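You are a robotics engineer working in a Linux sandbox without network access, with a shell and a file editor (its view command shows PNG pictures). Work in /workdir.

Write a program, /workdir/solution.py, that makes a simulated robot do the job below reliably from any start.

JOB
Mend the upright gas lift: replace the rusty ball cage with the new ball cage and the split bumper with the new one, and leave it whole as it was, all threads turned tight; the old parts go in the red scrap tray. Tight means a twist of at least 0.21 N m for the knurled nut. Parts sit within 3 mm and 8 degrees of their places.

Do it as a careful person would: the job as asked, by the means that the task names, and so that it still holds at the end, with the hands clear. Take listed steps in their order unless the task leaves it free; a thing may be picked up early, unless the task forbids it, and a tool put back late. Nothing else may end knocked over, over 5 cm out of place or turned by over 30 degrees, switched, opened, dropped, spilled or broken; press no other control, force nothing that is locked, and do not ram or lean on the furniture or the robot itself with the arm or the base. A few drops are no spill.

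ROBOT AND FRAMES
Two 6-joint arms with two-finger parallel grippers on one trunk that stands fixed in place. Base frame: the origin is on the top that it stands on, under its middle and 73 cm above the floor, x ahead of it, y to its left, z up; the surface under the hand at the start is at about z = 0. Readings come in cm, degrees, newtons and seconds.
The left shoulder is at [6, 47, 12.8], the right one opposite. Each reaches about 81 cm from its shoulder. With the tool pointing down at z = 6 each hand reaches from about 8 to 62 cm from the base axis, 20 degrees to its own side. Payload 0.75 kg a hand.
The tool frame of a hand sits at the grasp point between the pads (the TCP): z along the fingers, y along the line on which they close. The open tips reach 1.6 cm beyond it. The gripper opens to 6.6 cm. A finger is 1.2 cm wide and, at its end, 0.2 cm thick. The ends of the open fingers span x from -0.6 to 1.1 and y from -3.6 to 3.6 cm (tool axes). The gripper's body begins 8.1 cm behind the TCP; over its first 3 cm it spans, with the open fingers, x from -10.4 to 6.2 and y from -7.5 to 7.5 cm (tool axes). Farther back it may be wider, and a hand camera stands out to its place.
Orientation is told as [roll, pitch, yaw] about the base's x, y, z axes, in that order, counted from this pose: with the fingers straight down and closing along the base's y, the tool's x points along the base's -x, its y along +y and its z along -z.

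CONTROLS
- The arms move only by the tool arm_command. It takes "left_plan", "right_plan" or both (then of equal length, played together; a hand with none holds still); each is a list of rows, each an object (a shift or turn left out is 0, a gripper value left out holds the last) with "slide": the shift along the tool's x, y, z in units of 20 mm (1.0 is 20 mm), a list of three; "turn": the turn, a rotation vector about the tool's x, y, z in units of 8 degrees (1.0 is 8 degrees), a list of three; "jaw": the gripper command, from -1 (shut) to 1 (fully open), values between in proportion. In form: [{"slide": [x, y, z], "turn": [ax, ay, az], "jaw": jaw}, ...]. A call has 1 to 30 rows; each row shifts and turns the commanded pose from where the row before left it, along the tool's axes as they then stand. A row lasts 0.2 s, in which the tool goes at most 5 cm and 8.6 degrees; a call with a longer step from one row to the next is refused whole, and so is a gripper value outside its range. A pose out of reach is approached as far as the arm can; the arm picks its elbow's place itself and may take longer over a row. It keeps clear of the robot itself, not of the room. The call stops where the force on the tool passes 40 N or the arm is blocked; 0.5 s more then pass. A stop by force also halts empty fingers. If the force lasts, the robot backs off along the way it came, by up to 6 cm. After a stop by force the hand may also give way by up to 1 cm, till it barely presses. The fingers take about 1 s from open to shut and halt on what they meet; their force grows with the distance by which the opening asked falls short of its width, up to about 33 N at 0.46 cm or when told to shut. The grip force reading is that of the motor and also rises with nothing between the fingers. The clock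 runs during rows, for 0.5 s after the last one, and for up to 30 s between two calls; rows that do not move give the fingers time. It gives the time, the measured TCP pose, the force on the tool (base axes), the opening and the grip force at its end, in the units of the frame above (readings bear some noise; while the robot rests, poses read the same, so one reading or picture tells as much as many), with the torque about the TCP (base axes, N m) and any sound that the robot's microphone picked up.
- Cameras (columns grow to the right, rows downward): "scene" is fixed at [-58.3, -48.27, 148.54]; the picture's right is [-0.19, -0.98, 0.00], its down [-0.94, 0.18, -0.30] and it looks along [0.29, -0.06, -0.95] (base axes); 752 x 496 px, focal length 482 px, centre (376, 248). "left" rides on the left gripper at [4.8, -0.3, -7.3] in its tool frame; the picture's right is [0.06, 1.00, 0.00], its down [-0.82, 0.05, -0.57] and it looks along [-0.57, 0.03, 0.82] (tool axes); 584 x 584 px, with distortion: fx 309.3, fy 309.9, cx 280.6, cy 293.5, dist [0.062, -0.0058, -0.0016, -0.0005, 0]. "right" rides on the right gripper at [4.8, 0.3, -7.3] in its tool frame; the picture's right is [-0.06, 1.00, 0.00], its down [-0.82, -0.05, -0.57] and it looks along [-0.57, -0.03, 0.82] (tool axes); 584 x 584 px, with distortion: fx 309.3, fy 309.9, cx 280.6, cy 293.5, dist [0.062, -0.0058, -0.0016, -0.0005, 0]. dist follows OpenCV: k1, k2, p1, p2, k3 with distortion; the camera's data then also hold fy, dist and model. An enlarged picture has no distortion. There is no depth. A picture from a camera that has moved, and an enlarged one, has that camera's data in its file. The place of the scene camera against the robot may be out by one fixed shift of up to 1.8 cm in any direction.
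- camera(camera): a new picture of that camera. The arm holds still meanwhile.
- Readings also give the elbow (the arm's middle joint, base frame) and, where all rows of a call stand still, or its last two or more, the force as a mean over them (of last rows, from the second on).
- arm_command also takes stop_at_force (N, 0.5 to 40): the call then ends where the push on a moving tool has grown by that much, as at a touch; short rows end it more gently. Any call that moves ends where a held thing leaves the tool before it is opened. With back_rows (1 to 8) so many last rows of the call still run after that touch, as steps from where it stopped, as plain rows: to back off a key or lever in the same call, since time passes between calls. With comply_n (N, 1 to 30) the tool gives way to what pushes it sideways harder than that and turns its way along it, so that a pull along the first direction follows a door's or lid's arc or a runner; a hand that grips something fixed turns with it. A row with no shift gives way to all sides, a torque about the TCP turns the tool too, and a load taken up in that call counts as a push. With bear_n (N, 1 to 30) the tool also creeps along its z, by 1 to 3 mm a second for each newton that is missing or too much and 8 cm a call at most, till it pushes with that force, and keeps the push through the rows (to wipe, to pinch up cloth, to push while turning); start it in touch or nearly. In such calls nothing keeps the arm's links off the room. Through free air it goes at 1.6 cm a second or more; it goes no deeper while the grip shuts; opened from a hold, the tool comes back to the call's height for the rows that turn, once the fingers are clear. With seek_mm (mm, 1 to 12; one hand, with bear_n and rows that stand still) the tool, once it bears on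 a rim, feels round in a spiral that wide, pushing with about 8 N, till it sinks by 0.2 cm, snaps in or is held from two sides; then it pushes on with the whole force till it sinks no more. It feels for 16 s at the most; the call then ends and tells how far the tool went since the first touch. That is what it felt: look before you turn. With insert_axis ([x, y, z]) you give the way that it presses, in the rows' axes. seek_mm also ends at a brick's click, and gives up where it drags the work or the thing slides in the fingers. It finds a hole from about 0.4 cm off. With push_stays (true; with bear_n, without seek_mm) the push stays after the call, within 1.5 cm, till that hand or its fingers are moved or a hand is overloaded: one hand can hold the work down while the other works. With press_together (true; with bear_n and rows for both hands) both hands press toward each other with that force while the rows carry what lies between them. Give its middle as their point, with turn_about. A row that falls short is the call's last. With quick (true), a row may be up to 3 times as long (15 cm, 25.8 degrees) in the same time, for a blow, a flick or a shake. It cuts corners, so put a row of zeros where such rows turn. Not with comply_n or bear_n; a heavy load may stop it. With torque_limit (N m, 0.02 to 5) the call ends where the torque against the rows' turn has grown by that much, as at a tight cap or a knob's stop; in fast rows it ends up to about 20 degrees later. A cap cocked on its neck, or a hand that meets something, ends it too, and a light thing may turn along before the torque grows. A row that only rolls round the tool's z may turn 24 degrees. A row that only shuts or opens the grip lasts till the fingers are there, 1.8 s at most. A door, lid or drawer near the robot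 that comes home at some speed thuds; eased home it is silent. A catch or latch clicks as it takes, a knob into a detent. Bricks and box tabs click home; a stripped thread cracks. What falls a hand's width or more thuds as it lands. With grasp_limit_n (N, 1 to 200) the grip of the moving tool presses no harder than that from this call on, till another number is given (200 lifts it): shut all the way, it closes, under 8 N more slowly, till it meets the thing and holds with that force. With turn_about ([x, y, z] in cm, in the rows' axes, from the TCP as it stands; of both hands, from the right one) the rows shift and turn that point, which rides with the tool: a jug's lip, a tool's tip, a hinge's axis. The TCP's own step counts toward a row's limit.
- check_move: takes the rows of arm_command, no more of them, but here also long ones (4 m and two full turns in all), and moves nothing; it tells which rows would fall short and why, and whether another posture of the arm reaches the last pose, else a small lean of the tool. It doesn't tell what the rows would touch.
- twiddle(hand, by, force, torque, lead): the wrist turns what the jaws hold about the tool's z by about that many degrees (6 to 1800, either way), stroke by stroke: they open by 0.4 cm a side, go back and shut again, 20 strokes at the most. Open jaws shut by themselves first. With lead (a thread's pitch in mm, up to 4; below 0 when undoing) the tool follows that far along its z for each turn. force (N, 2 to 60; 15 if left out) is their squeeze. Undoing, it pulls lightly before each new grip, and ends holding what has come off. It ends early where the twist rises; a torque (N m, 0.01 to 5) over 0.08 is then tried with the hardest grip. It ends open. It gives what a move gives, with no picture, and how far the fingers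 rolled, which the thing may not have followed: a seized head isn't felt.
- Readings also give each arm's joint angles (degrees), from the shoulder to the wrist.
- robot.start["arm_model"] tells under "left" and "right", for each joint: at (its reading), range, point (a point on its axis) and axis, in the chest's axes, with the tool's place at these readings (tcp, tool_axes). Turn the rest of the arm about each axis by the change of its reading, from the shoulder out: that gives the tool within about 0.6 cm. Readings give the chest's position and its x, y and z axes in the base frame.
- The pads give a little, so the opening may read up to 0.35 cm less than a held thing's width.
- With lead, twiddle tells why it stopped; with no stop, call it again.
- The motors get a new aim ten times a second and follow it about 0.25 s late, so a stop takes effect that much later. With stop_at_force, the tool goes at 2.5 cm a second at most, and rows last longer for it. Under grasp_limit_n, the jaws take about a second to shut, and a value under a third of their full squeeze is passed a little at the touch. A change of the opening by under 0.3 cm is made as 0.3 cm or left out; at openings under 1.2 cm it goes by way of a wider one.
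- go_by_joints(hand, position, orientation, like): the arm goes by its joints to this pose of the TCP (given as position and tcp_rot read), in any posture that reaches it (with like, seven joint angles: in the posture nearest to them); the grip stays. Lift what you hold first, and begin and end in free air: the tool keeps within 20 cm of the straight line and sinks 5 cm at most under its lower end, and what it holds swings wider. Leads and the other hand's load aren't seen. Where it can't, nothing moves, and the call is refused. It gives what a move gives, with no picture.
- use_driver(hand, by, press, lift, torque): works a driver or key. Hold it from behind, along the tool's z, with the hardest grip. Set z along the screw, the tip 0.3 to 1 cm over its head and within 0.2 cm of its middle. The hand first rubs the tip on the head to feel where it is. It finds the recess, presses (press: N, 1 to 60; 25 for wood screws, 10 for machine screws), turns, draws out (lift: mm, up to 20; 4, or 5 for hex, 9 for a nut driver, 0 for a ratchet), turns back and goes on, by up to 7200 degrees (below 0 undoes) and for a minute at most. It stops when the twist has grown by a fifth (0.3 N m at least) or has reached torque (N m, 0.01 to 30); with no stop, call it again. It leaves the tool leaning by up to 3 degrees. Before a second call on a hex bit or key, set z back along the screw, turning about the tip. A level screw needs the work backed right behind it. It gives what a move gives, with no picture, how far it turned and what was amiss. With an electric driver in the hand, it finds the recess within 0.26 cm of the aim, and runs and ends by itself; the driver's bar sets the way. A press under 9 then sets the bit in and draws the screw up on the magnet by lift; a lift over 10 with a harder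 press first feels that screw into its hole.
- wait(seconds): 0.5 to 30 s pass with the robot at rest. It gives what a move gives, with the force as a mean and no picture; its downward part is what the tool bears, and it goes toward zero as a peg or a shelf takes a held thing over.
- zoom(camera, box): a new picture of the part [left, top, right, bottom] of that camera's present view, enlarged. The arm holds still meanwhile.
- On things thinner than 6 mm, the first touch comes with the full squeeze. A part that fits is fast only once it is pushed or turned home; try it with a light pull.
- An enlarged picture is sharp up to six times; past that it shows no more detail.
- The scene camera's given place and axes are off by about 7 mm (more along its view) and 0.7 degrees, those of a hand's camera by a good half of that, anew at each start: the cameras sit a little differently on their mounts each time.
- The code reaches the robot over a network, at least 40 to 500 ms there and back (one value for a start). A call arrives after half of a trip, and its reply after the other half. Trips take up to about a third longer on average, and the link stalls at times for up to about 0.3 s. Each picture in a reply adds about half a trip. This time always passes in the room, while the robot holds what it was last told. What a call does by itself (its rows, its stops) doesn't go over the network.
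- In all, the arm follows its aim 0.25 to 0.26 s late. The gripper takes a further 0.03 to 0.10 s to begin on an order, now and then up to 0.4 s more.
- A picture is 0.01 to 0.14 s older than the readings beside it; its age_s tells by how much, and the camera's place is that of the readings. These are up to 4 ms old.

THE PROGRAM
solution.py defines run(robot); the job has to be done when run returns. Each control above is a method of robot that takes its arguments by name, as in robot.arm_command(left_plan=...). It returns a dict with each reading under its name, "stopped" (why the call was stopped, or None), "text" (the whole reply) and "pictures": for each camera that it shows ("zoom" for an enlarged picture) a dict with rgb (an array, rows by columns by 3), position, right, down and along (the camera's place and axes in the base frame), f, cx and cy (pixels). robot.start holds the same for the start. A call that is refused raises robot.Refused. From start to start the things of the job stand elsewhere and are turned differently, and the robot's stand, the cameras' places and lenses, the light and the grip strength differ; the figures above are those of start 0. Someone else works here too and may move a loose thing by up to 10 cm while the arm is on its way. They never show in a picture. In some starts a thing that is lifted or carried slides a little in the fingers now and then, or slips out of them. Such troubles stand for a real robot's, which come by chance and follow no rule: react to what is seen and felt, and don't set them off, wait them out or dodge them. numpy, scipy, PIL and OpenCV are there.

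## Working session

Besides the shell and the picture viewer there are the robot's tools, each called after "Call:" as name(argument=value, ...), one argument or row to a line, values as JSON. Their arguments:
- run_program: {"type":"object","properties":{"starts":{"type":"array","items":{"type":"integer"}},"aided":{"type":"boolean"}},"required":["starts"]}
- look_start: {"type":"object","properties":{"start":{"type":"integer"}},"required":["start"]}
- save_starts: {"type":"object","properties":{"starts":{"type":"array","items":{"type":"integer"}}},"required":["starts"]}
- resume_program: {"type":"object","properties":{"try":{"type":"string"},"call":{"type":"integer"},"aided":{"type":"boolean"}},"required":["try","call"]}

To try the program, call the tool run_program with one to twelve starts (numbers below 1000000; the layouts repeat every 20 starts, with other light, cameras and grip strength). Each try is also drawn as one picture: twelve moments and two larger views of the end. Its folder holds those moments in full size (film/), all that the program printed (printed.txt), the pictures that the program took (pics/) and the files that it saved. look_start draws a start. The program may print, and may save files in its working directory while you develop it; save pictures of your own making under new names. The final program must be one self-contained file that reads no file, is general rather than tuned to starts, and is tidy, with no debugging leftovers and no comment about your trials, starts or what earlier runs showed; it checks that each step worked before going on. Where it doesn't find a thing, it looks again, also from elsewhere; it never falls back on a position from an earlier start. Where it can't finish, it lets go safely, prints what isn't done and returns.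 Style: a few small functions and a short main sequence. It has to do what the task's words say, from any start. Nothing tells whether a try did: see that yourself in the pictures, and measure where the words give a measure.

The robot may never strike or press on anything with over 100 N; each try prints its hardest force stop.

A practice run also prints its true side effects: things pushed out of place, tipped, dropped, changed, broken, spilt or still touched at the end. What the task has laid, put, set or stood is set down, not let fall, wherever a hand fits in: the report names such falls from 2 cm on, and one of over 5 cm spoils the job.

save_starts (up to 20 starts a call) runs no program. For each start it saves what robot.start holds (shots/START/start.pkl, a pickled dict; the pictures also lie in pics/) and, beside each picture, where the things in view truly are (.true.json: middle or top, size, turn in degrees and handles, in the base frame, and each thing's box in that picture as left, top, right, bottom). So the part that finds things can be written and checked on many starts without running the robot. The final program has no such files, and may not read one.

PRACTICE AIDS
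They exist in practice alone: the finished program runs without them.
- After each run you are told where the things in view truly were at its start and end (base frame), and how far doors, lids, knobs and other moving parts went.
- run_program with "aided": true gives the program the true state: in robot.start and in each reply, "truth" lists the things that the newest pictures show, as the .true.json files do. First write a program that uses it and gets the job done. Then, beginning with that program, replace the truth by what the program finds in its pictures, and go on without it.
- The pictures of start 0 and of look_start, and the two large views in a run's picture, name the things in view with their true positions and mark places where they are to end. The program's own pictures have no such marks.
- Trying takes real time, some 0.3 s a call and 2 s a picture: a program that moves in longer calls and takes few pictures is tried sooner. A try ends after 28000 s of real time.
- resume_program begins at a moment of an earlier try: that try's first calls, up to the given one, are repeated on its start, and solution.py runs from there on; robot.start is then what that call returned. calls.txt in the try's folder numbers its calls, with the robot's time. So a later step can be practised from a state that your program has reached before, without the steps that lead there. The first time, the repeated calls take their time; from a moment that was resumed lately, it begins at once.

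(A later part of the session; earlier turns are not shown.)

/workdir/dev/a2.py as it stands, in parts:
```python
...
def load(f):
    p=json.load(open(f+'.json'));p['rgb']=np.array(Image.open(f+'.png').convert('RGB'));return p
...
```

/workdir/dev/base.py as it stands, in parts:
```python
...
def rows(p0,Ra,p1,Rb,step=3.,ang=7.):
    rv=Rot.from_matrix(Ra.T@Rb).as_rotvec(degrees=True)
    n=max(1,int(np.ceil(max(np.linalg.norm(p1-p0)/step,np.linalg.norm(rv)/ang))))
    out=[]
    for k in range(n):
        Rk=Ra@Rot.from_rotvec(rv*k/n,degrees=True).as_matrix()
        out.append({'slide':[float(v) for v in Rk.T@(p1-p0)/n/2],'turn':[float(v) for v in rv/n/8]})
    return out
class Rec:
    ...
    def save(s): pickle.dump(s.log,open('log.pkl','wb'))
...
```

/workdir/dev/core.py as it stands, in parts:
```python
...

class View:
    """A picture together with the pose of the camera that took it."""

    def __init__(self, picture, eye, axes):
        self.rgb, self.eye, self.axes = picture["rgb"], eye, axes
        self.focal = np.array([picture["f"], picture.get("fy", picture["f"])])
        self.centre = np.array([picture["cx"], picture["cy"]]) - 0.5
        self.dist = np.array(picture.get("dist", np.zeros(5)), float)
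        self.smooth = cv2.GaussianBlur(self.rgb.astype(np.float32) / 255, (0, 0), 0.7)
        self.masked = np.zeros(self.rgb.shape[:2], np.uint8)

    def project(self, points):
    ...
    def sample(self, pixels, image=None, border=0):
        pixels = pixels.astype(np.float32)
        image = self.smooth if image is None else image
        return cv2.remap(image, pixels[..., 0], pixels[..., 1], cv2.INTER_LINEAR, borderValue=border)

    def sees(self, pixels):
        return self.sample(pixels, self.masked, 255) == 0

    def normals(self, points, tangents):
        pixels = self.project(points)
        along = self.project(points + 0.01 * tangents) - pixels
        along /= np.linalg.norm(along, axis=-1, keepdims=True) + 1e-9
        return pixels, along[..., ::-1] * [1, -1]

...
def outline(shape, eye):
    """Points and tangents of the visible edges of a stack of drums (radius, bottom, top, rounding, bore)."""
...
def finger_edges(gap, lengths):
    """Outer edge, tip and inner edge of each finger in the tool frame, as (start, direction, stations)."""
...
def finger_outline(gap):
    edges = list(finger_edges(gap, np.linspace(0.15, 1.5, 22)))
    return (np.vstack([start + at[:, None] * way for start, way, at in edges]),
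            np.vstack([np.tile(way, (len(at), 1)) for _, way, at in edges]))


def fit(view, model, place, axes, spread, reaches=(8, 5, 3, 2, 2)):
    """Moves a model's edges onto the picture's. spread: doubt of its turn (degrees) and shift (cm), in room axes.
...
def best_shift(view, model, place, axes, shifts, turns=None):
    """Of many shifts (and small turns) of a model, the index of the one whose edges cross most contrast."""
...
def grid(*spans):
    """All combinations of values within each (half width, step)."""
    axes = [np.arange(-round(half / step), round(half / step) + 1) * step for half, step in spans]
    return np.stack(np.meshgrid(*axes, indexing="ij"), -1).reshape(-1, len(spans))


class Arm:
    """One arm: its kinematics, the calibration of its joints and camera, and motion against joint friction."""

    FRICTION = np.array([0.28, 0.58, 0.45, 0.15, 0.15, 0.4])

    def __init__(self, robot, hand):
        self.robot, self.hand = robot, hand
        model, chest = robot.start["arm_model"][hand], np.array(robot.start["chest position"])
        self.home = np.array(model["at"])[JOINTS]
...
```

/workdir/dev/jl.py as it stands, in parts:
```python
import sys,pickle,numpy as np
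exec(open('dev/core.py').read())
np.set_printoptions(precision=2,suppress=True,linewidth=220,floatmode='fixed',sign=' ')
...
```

View /workdir/m.png

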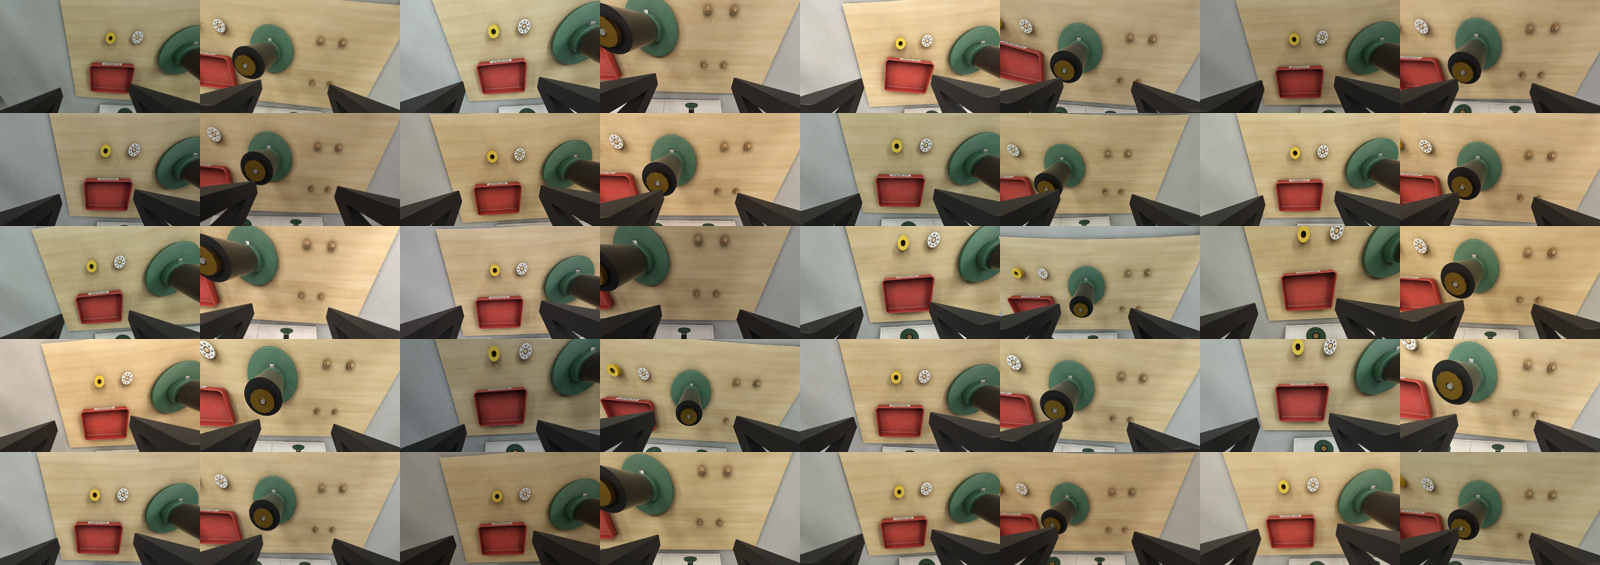

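```bash
cd /workdir && mkdir -p src && python3 - <<'E'
s=open('dev/core.py').read()
a=s.index('class View:');b=s.index('class Arm:')
vision=s[a:b]
vision=vision.replace('''    def normals(self, points, tangents):''','''    def tones(self, pixels):
        """Logarithms of the colours at these pixels, against the board's colour."""
        return np.log(self.sample(pixels) + 0.02) - self.board

    def plan(self, height, cell):
        """The level plane at this height, seen from above: its points, their tones, and which of them are in view."""
        x, y = np.meshgrid(*(np.arange(*span, cell) for span in WORKSPACE), indexing="ij")
        points = np.dstack([x, y, np.full_like(x, height)])
        pixels = self.project(points)
        return points, self.tones(pixels), self.sees(pixels)

    def normals(self, points, tangents):''')
vision=vision.replace("def __init__(self, picture, eye, axes):\n        self.rgb, self.eye, self.axes = picture[\"rgb\"], eye, axes","def __init__(self, picture, eye, axes, board):\n        self.rgb, self.eye, self.axes, self.board = picture[\"rgb\"], eye, axes, board")
open('src/b_vision.py','w').write(vision)
E
cat > src/a_head.py <<'E'
"""Mends the upright gas lift: swaps its split bumper and rusty ball cage for the new ones.

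All places are measured by fitting the edges of simple models to the hand cameras' pictures.
Lengths are in cm, angles in degrees. A part's place is the middle of its underside.
"""
import cv2
import numpy as np
from scipy.optimize import least_squares
from scipy.spatial.transform import Rotation

UP = np.array([0.0, 0.0, 1.0])
LEVEL = np.eye(3)
TOOL_DOWN = np.diag([-1.0, 1.0, -1.0])
WORKSPACE = (0, 62), (-55, 60)
JOINTS = [0, 1, 3, 4, 5, 6]
TIP = 1.6  # from the tool point to the fingertips
PAD = 0.3  # from the tool point to the middle of the pads
OPEN = 6.6
WRIST = 20.0  # from the wrist to the tool point
REACH = 59.0  # from the shoulder to the wrist
STROKE = 165  # the last joint turns this far to either side

# Shapes are stacks of drums: (radius, bottom, top, rounding, bore).
STAND = [(6, 0.1, 1.6, 0.2, 0), (2.6, 1.4, 4.75, 0.2, 0), (1.4, 4.75, 12.35, 0, 0), (0.5, 12.5, 16.7, 0, 0), (0.4, 16.8, 18.1, 0, 0)]
WASHER = [(1.3, 0, 0.6, 0, 0.55)]
CAGE = [(1.3, 0.12, 0.68, 0, 0.55)]
BUMPER = [(1.25, 0, 1.8, 0, 0.55)]
TUBE = [(2.5, 0, 10.8, 0, 0.55)]
NUT = [(1.48, 0.4, 1.3, 0, 0.4)]
ROD_TIP = 18.2
SHOULDER = 16.8
PITCH = 0.125
THREAD = 0.75  # how far the nut travels on the thread


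class Setback(Exception):
    """A step that went wrong and may be tried again."""


def spin(vector):
    return Rotation.from_rotvec(vector, degrees=True).as_matrix()


def turn_between(start, end):
    return Rotation.from_matrix(end @ start.T).as_rotvec(degrees=True)


def attitude(roll=0.0, pitch=0.0, yaw=0.0):
    return Rotation.from_euler("xyz", [roll, pitch, yaw], degrees=True).as_matrix() @ TOOL_DOWN


def righting(axis):
    """The least turn that makes this axis point up."""
    return Rotation.align_vectors([UP], [axis])[0].as_matrix()


def level_distance(a, b):
    return np.linalg.norm((a - b)[..., :2], axis=-1)


E
cat > src/c_find.py <<'E'
def solid(shape):
    return lambda eye: outline(shape, eye)


def locate(view, shape, place, span=0.0, axes=LEVEL, lean=0.01, rise=0.5):
    """Fits a shape that stands within the span of this place."""
    if span:
        shifts = grid((span, span / 15), (span, span / 15), (0, 1))
        place = place + shifts[best_shift(view, solid(shape), place, axes, shifts)]
    return fit(view, solid(shape), place, axes, [lean, lean, 0.01, 1, 1, rise], (5, 3, 2, 2))


def first_sight(view, shape, place):
    """Fits the stand in a picture whose camera pose is several degrees off."""
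    place = locate(view, shape[:1], place, span=4, rise=2)[0]
    turns = grid((8, 0.5), (8, 0.5), (0, 1))
    axes = spin(turns[best_shift(view, solid(shape), place, LEVEL, 0 * turns, turns)])
    return fit(view, solid(shape), place, axes, [3, 3, 0.01, 1, 1, 1])


def green_foot(view):
    """The rough place of the stand's green foot, or None."""
    points, tones, seen = view.plan(2.8, 0.25)
    greenness = tones[..., 1] - tones[..., 0]
    green = seen & (greenness - np.median(greenness[seen]) > 0.33)
    disc = cv2.getStructuringElement(cv2.MORPH_ELLIPSE, (49, 49)).astype(np.float32)
    share = cv2.filter2D(green.astype(np.float32), -1, disc / disc.sum())
    return points.reshape(-1, 3)[share.argmax()] - 1.6 * UP if share.max() > 0.25 else None


def circles(view, radius, height, count=8):
    """The likeliest middles of level circles of this radius at this height."""
    cell = 0.1
    points, tones, seen = view.plan(height, cell)
    gx, gy = (cv2.Sobel(tones, -1, *order) / 8 for order in ((0, 1), (1, 0)))
    strength = (gx * gx + gy * gy).sum(2) + 0.03 ** 2
    seen = cv2.erode(seen.astype(np.uint8), np.ones((5, 5), np.uint8))
    x, y = np.meshgrid(*[np.arange(-int(radius / cell) - 3, int(radius / cell) + 4) * cell] * 2, indexing="ij")
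    rim, angle = np.exp(-0.5 * ((np.hypot(x, y) - radius) / cell) ** 2), 2 * np.arctan2(y, x)
    score = sum(cv2.filter2D(seen * field.sum(2) / strength, -1, rim * wave(angle) / rim.sum())
                for field, wave in ((gx * gx - gy * gy, np.cos), (2 * gx * gy, np.sin)))
    peaks = (score == cv2.dilate(score, np.ones((21, 21), np.uint8))) & (score > 0.25)
    return points[peaks][np.argsort(-score[peaks])[:count]]


def top_tone(view, shape, place, axes=LEVEL):
    """The typical tone of a part's top face."""
    radius, _, top, _, bore = shape[0]
    angle = np.linspace(0, 2 * np.pi, 48, endpoint=False)
    radii = bore + (radius - bore) * np.array([0.2, 0.5, 0.8])[:, None]
    points = np.dstack([radii * np.cos(angle), radii * np.sin(angle), np.full((3, 48), top)])
    return np.median(view.tones(view.project(place + points @ axes.T)), axis=(0, 1))


def bare_board(view, height, cell):
    """Which cells of the plan show nothing but the board."""
    _, tones, seen = view.plan(height, cell)
    hue = np.linalg.norm(np.diff(cv2.GaussianBlur(tones, (0, 0), 1), axis=2), axis=2)
    grain = abs(cv2.GaussianBlur(tones.mean(2), (0, 0), 1) - cv2.GaussianBlur(tones.mean(2), (0, 0), 4))
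    return seen & (hue < 0.13) & (grain < 0.07) & (tones.mean(2) > -0.6)


def red_tray(view, height):
    """The middle of the tray's rim at this height and its long direction, or None unless all of it is in view."""
    cell = 0.2
    points, tones, seen = view.plan(height, cell)
    red = (seen & (tones[..., 0] - tones[..., 1] > 0.45) & (tones[..., 1] - tones[..., 2] < 0.1)).astype(np.uint8)
    for contour in cv2.findContours(red, cv2.RETR_EXTERNAL, cv2.CHAIN_APPROX_SIMPLE)[0]:
        corners = cv2.boxPoints(cv2.minAreaRect(contour))[:, ::-1] * cell + points[0, 0, :2]
        short, long = sorted(np.diff(corners[:3], axis=0), key=np.linalg.norm)
        if 8 < np.linalg.norm(short) < 12.5 and 12.5 < np.linalg.norm(long) < 17:
            return np.r_[corners.mean(0), height], np.r_[long / np.linalg.norm(long), 0]
    return None


E
cat > src/d_arm.py <<'E'
class Arm:
    """One arm: its kinematics, the calibration of its joints and camera, and motion against joint friction."""

    FRICTION = np.array([0.28, 0.58, 0.45, 0.15, 0.15, 0.4])

    def __init__(self, robot, hand):
        self.robot, self.hand = robot, hand
        model, chest = robot.start["arm_model"][hand], np.array(robot.start["chest position"])
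        self.home = np.array(model["at"])[JOINTS]
        self.pivots = np.array(model["point"])[JOINTS] + chest
        self.hinges = np.array(model["axis"])[JOINTS]
        self.home_pose = np.array(model["tcp"]) + chest, Rotation.from_matrix(np.array(model["tool_axes"]).T).as_matrix()
        self.shoulder = self.pivots[1]
        self.side = np.sign(self.shoulder[1])
        self.offset = np.zeros(6)
        self.sag = np.array([0, -0.35, -0.05, 0.2, 0, 0])
        self.board = np.zeros(3, np.float32)
        self.read(robot.start)
        self.aim, self.wanted = self.angles.copy(), self.axes
        picture = robot.start["pictures"][hand]
        lens = Rotation.from_matrix(np.array([picture["right"], picture["down"], picture["along"]]).T).as_matrix()
        self.mount = self.axes.T @ (picture["position"] - self.place), self.axes.T @ lens

    def forward(self, angles):
        axes, shift, hinges, pivots = np.eye(3), np.zeros(3), [], []
        for hinge, pivot, turn in zip(self.hinges, self.pivots, spin(self.hinges * (angles - self.home)[:, None])):
            hinges.append(axes @ hinge)
            pivots.append(axes @ pivot + shift)
            shift, axes = shift + axes @ (pivot - turn @ pivot), axes @ turn
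        place = axes @ self.home_pose[0] + shift
        jacobian = np.vstack([np.radians(np.cross(hinges, place - np.array(pivots))).T, np.array(hinges).T])
        return place, axes @ self.home_pose[1], jacobian

    def inverse(self, place, axes, angles):
        for _ in range(40):
            at, frame, jacobian = self.forward(angles)
            miss = np.r_[place - at, turn_between(frame, axes)]
            if abs(miss).max() < 1e-4:
                return angles
            step = np.linalg.lstsq(jacobian, miss, rcond=None)[0]
            angles = angles + step * min(1, 15 / abs(step).max())
        raise Setback("a place is out of the arm's reach")

    def within_reach(self, place, axes):
        """This place, drawn in toward the shoulder as far as the arm needs."""
        wrist = place - WRIST * axes[:, 2] - self.shoulder
        share = np.sqrt(REACH ** 2 - wrist[2] ** 2) / np.hypot(*wrist[:2])
        return place - np.r_[wrist[:2], 0] * max(0, 1 - share)

    def read(self, reply):
        self.reply = reply
        rough = np.array(reply[self.hand + "_joint angles"])[JOINTS]
        self.angles = self.inverse(np.array(reply[self.hand + "_position"]), attitude(*reply[self.hand + "_tcp_rot"]), rough)
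        self.place, self.axes = self.forward(self.angles + self.offset)[:2]
        self.gap = reply[self.hand + "_finger_gap"]

    def command(self, rows, **options):
        """Plays rows. Returns why the call was stopped, or None."""
        self.read(self.robot.arm_command(**{self.hand + "_plan": rows}, **options))
        if self.reply["stopped"]:
            self.aim = self.angles.copy()
        return self.reply["stopped"]

    def send(self, aims):
        """Plays a list of joint aims as rows."""
        for first in range(0, len(aims), 30):
            rows, (place, axes, _) = [], self.forward(self.aim)
            for self.aim in aims[first:first + 30]:
                at, frame, _ = self.forward(self.aim)
                rows.append({"slide": (axes.T @ (at - place) / 2).tolist(), "turn": (axes.T @ turn_between(axes, frame) / 8).tolist()})
                place, axes = at, frame
            if self.command(rows):
                raise Setback(self.reply["stopped"])

    def move(self, place, axes=None, step=2.5, learn=True):
        """Goes in a straight line, leading each joint by its friction."""
        self.wanted = self.wanted if axes is None else axes
        turn = turn_between(self.axes, self.wanted)
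        count = int(np.ceil(max(np.linalg.norm(place - self.place) / step, np.linalg.norm(turn) / 6, 1)))
        shares = np.arange(1, count + 1) / count
        if count > 2:
            shares = np.r_[shares[:-1], 1 - 0.5 / count, 1 - 0.15 / count, 1]
        path, angles = [], self.angles + self.offset
        for share in shares:
            angles = self.inverse(self.place + share * (place - self.place), spin(share * turn) @ self.axes, angles)
            path.append(angles - self.offset)
        start, anchor, way, aims = self.angles, self.angles, np.zeros(6), []
        for angles in path:
            moving = abs(angles - anchor) > 0.08
            way, anchor = np.where(moving, np.sign(angles - anchor), way), np.where(moving, angles, anchor)
            aims.append(angles + self.sag + way * self.FRICTION)
        self.send(aims + aims[-1:])
        if learn:
            self.sag = self.sag + 0.4 * ((way != 0) & (abs(self.angles - start) > 0.3)) * np.clip(path[-1] - self.angles, -0.6, 0.6)

    def settle(self, place, sideways=0.06, upward=0.1, tries=10):
        """Nudges the three big joints till the tool is at the place."""
        for _ in range(tries):
            miss = place - self.place
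            if np.hypot(*miss[:2]) < sideways and abs(miss[2]) < upward:
                return
            jacobian = self.forward(self.angles + self.offset)[2]
            nudge = np.r_[np.linalg.solve(jacobian[:3, :3], miss), 0, 0, 0]
            way = np.sign(nudge) * (abs(nudge) > [0.04, 0.08, 0.1, 1, 1, 1])
            goal = self.angles + nudge * abs(way)
            self.send([np.r_[(goal + self.sag + way * self.FRICTION)[:3], self.aim[3:]]] * 2)
            self.sag = self.sag + 0.4 * abs(way) * np.clip(goal - self.angles, -0.4, 0.4)

    def roll(self, angle, step=23.9, **options):
        """Turns the last joint alone to this angle; upward is anticlockwise from above. Returns why it was stopped, or None."""
        start, by = self.aim[5], angle - self.aim[5]
        count = int(np.ceil(abs(by) / step)) or 1
        self.aim = np.r_[self.aim[:5], angle]
        stopped = self.command([{"turn": [0, 0, -by / count / 8]}] * count, **options)
        self.wanted = self.wanted @ spin(UP * (start - self.aim[5]))
        return stopped

    def jaws(self, gap, force=200):
        self.command([{"jaw": min(1.0, 2 * gap / OPEN - 1)}], grasp_limit_n=force)

    def look(self):
        picture = self.robot.camera(camera=self.hand)["pictures"][self.hand]
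        view = View(picture, self.place + self.axes @ self.mount[0], self.axes @ self.mount[1], self.board)
        edges = [start + at[:, None] * way for start, way, at in finger_edges(self.gap, np.linspace(0, 7, 8))]
        for outer, tip, inner in (edges[:3], edges[3:]):
            corners = view.project(self.place + np.vstack([outer[::-1], tip[:1], inner]) @ self.axes.T)
            cv2.fillPoly(view.masked, [corners.round().astype(np.int32)], 255)
        view.masked = cv2.dilate(view.masked, np.ones((5, 5), np.uint8))
        return view

    def calibrate_camera(self):
        """Finds where the camera sits against the open fingers, from their outline in its picture."""
        view = self.look()
        view.masked[:] = 0
        edges = finger_outline(self.gap)
        shifts = grid((1.4, 0.1), (1.2, 0.1), (1.4, 0.2)) @ self.axes.T
        place = self.place + shifts[best_shift(view, lambda eye: edges, self.place, self.axes, shifts)]
        place, axes, match = fit(view, lambda eye: edges, place, self.axes, [0.8] * 3 + [1] * 3, (5, 3, 2, 2))
        P(self.hand, 'mount', match, axes.T @ (view.eye - place))  #D
        if match > 0.8:
            self.mount = axes.T @ (view.eye - place), axes.T @ view.axes
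        return match > 0.8

    def calibrate_joints(self, sights, known):
        """Finds the joint offsets that make all sights (angles, point, axis) agree on one point of an upright axis."""
        def misses(guess):
            parts = [guess[:6] / [0.8, 0.8, 0.8, 3, 3, 3]] + ([] if known is None else [(guess[6:] - known) / 0.2])
            for angles, point, axis in sights:
                place, axes, _ = self.forward(angles + guess[:6])
                parts += [(place + axes @ point - guess[6:]) / 0.07, (axes @ axis)[:2] / np.radians(0.15)]
            return np.concatenate(parts)

        place, axes, _ = self.forward(sights[0][0] + self.offset)
        found = least_squares(misses, np.r_[self.offset, place + axes @ sights[0][1]], loss="soft_l1").x
        P(self.hand, 'cal', found, 'res %.2f' % abs(misses(found)[6:]).max())  #D
        self.offset = found[:6]
        self.read(self.reply)
        return found[6:]


E
cat > dev/off1.py <<'E'
import pickle,sys,time
for f in 'a_head b_vision c_find d_arm'.split(): exec(open(f'src/{f}.py').read())
np.set_printoptions(precision=2,suppress=True,linewidth=200)
P=lambda *a:None
from PIL import Image
ims=[]
for i in range(20):
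    s=pickle.load(open(f'shots/{i}/start.pkl','rb'))
    class Rb:
        start=s
        def camera(camera): return s
    L,R=Arm(Rb,'left'),Arm(Rb,'right');ok=L.calibrate_camera(),R.calibrate_camera()
    v=L.look();g=green_foot(v)
    shape=STAND+[(2.5,6,16.8,0,.55),(1.48,17.2,18.1,0,0)]
    p,a,m=first_sight(v,shape,g)
    w=R.look();w.board=np.median(w.tones(np.stack(np.meshgrid(np.arange(200,400),np.arange(20,200)),-1)),axis=(0,1))
    t=time.time();c=circles(w,1.3,2.7);t=time.time()-t
    print(i,ok,g,p,'%.2f'%m,red_tray(w,4.2),'%.2f'%t,c[:,:2].ravel())
    if i<8: ims.append((bare_board(w,1.2,.25)*255).astype(np.uint8)[40:220,60:320])
Image.fromarray(np.vstack([np.hstack(ims[:4]),np.hstack(ims[4:])])).save('m.png')
E
python3 dev/off1.py
```

```text
0 (np.True_, np.True_) [31.75 10.5   1.2 ] [32.05 10.83  0.41] 0.79 (array([35.12, -7.84,  4.2 ]), array([0.08, 1.  , 0.  ])) 0.15 [ 23.7  -8.1  52.8  -1.1  24.1  -0.9  56.    0.5  34.1  13.9  60.1   4.6  32.1  -1.6  39.3 -13.5]
1 (np.True_, np.True_) [30.5  14.75  1.2 ] [30.63 14.75  0.98] 0.82 (array([36.29, -3.62,  4.2 ]), array([-0.05,  1.  ,  0.  ])) 0.17 [24.9 -5.4 53.4  6.  24.4  1.8 60.2 12.4 32.4 17.1 60.1 15.8 34.7 -8.6 50.3  5.1]
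2 (np.True_, np.True_) [30.5 15.   1.2] [30.73 15.22  0.8 ] 0.80 (array([35.62, -5.56,  4.2 ]), array([0.14, 0.99, 0.  ])) 0.16 [26.7 -7.5 26.6 -0.6 54.3  5.  58.2  6.9 33.1  0.8 51.4  3.6 34.9 13.5 30.3 14.4]
3 (np.True_, np.True_) [29.  15.5  1.2] [29.41 15.47  0.83] 0.81 (array([38.2, -4.1,  4.2]), array([0., 1., 0.])) 0.15 [ 26.5  -5.1  54.7   7.6  26.5   2.   34.8   1.8  43.4   1.8  35.4  16.6  51.8   5.5  43.2 -10. ]
4 (np.True_, np.True_) [31.25 12.25  1.2 ] [31.21 12.33  1.27] 0.76 (array([37.38, -4.45,  4.2 ]), array([0.05, 1.  , 0.  ])) 0.16 [ 25.8  -4.9  54.8   2.9  26.1   2.2  34.3   1.7  42.  -10.3  42.8   1.3  52.    0.9  51.7   2.8]
5 (np.True_, np.True_) [30.75 13.25  1.2 ] [30.97 13.43  1.2 ] 0.86 (array([39.1, -7.4,  4.2]), array([0., 1., 0.])) 0.16 [ 27.5  -8.2  55.5   2.9  27.4  -1.4  35.5  -1.5  44.3 -13.3  53.2   0.7  28.4  14.1  59.5   4.5]
6 (np.True_, np.True_) [30.25 13.5   1.2 ] [30.37 13.65  1.27] 0.83 (array([36.28, -5.94,  4.2 ]), array([0.06, 1.  , 0.  ])) 0.17 [24.9 -6.4 52.9 -2.9 25.2  0.7 61.9 -0.6 59.9  5.3 50.  -3.7 59.7  2.1 56.2 -1.8]
7 (np.True_, np.True_) [32.  14.5  1.2] [32.25 14.59  0.98] 0.81 (array([37.69, -5.33,  4.2 ]), array([0.03, 1.  , 0.  ])) 0.16 [ 26.2  -6.   55.8   4.6  26.3   1.   34.4   0.5  35.4  15.1  42.6 -11.3  53.2   2.5  30.7   9.1]
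8 (np.True_, np.True_) [31.  15.   1.2] [31.1  14.95  0.55] 0.85 (array([37.03, -4.25,  4.2 ]), array([-0.06,  1.  ,  0.  ])) 0.16 [25.7 -6.1 52.9  4.9 25.1  1.  33.  15.9 61.9 11.1 33.1  1.2 42.3 -9.7 50.8  2.6]
9 (np.True_, np.True_) [29.5  14.25  1.2 ] [29.69 14.25  1.2 ] 0.93 (array([39.41, -5.99,  4.2 ]), array([0.02, 1.  , 0.  ])) 0.16 [ 27.7  -6.7  57.1   2.1  27.8   0.2  44.7 -12.   36.1   0.1  31.5   8.1  53.8   1.1  54.4  -0.1]
10 (np.True_, np.True_) [30.5  10.25  1.2 ] [31.   10.16  0.99] 0.80 (array([38.5, -9.9,  4.2]), array([0., 1., 0.])) 0.16 [ 26.5 -11.   55.   -9.2  26.5  -4.1  61.8  -0.1  34.8  -3.9  61.9  -2.7  34.5  11.4  52.3  -8.7]
11 (np.True_, np.True_) [30.75 10.5   1.2 ] [31.04 10.71  0.77] 0.81 (array([37.8, -9.9,  4.2]), array([0., 1., 0.])) 0.16 [ 54.2  -6.8  25.9 -11.1  26.7  -4.4  34.1  -4.1  60.8   2.6  60.8  -0.9  60.8   0.4  31.   10.7]
12 (np.True_, np.True_) [28.5 12.5  1.2] [28.78 12.35  1.79] 0.82 (array([38.5, -4.1,  4.2]), array([0., 1., 0.])) 0.17 [27.  -5.4 56.1  4.1 26.7  1.5 43.9 -9.8 34.9  1.6 35.  16.6 53.5  1.8 43.7  1.9]
13 (np.True_, np.True_) [30.   9.5  1.2] [30.32  9.66  1.2 ] 0.81 (array([ 38.7, -10.1,   4.2]), array([0., 1., 0.])) 0.16 [ 26.8 -11.3  56.6  -5.   26.7  -4.3  35.3  -4.1  53.7  -5.8  31.9   9.9  60.1  -4.7  53.9  -4.2]
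14 (np.True_, np.True_) [29.75 13.5   1.2 ] [29.8  13.73  1.3 ] 0.82 (array([38.19, -5.04,  4.2 ]), array([0.05, 1.  , 0.  ])) 0.16 [26.5 -5.5 55.2 -1.4 26.8  1.5 36.1 15.8 59.4 -0.6 52.  -1.6 35.6  1.  43.6  0.7]
15 (np.True_, np.True_) [30.25  9.25  1.2 ] [30.46  9.43  0.95] 0.84 (array([ 37.66, -10.1 ,   4.2 ]), array([0.04, 1.  , 0.  ])) 0.16 [ 54.8  -2.1  25.7 -10.6  26.1  -3.6  34.3  -4.   35.   11.2  58.4  -0.9  30.    4.6  52.1  -3.2]
16 (np.True_, np.True_) [31.  12.5  1.2] [31.16 12.63  1.2 ] 0.78 (array([38.78, -4.81,  4.2 ]), array([0.06, 1.  , 0.  ])) 0.17 [ 27.   -5.1  57.6   4.4  27.3   1.9  37.   16.2  54.4   4.7  43.6 -11.1  54.8   2.3  36.4   1.5]
17 (np.True_, np.True_) [31.75 13.25  1.2 ] [31.74 13.1   1.13] 0.94 (array([39.2, -3.8,  4.2]), array([0., 1., 0.])) 0.19 [27.5 -4.9 27.4  2.  57.   6.1 44.7 -9.7 36.5  2.4 44.7  2.3 53.6  6.1 54.4  3.9]
18 (np.True_, np.True_) [30.5 15.   1.2] [30.87 14.95  0.87] 0.75 (array([36.71, -6.84,  4.2 ]), array([-0.02,  1.  ,  0.  ])) 0.16 [ 25.6  -7.8  51.9   2.3  25.4  -0.9  41.7 -12.2  34.1  -0.9  54.4   4.4  48.9   1.6  33.7  12.6]
19 (np.True_, np.True_) [31.25 16.    1.2 ] [31.64 15.95  0.89] 0.85 (array([37.6, -5.4,  4.2]), array([0., 1., 0.])) 0.16 [ 26.   -6.4  54.1   3.6  26.1   0.8  61.7  12.8  51.1   3.6  51.4   2.4  34.9  14.9  42.5 -11.4]
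```

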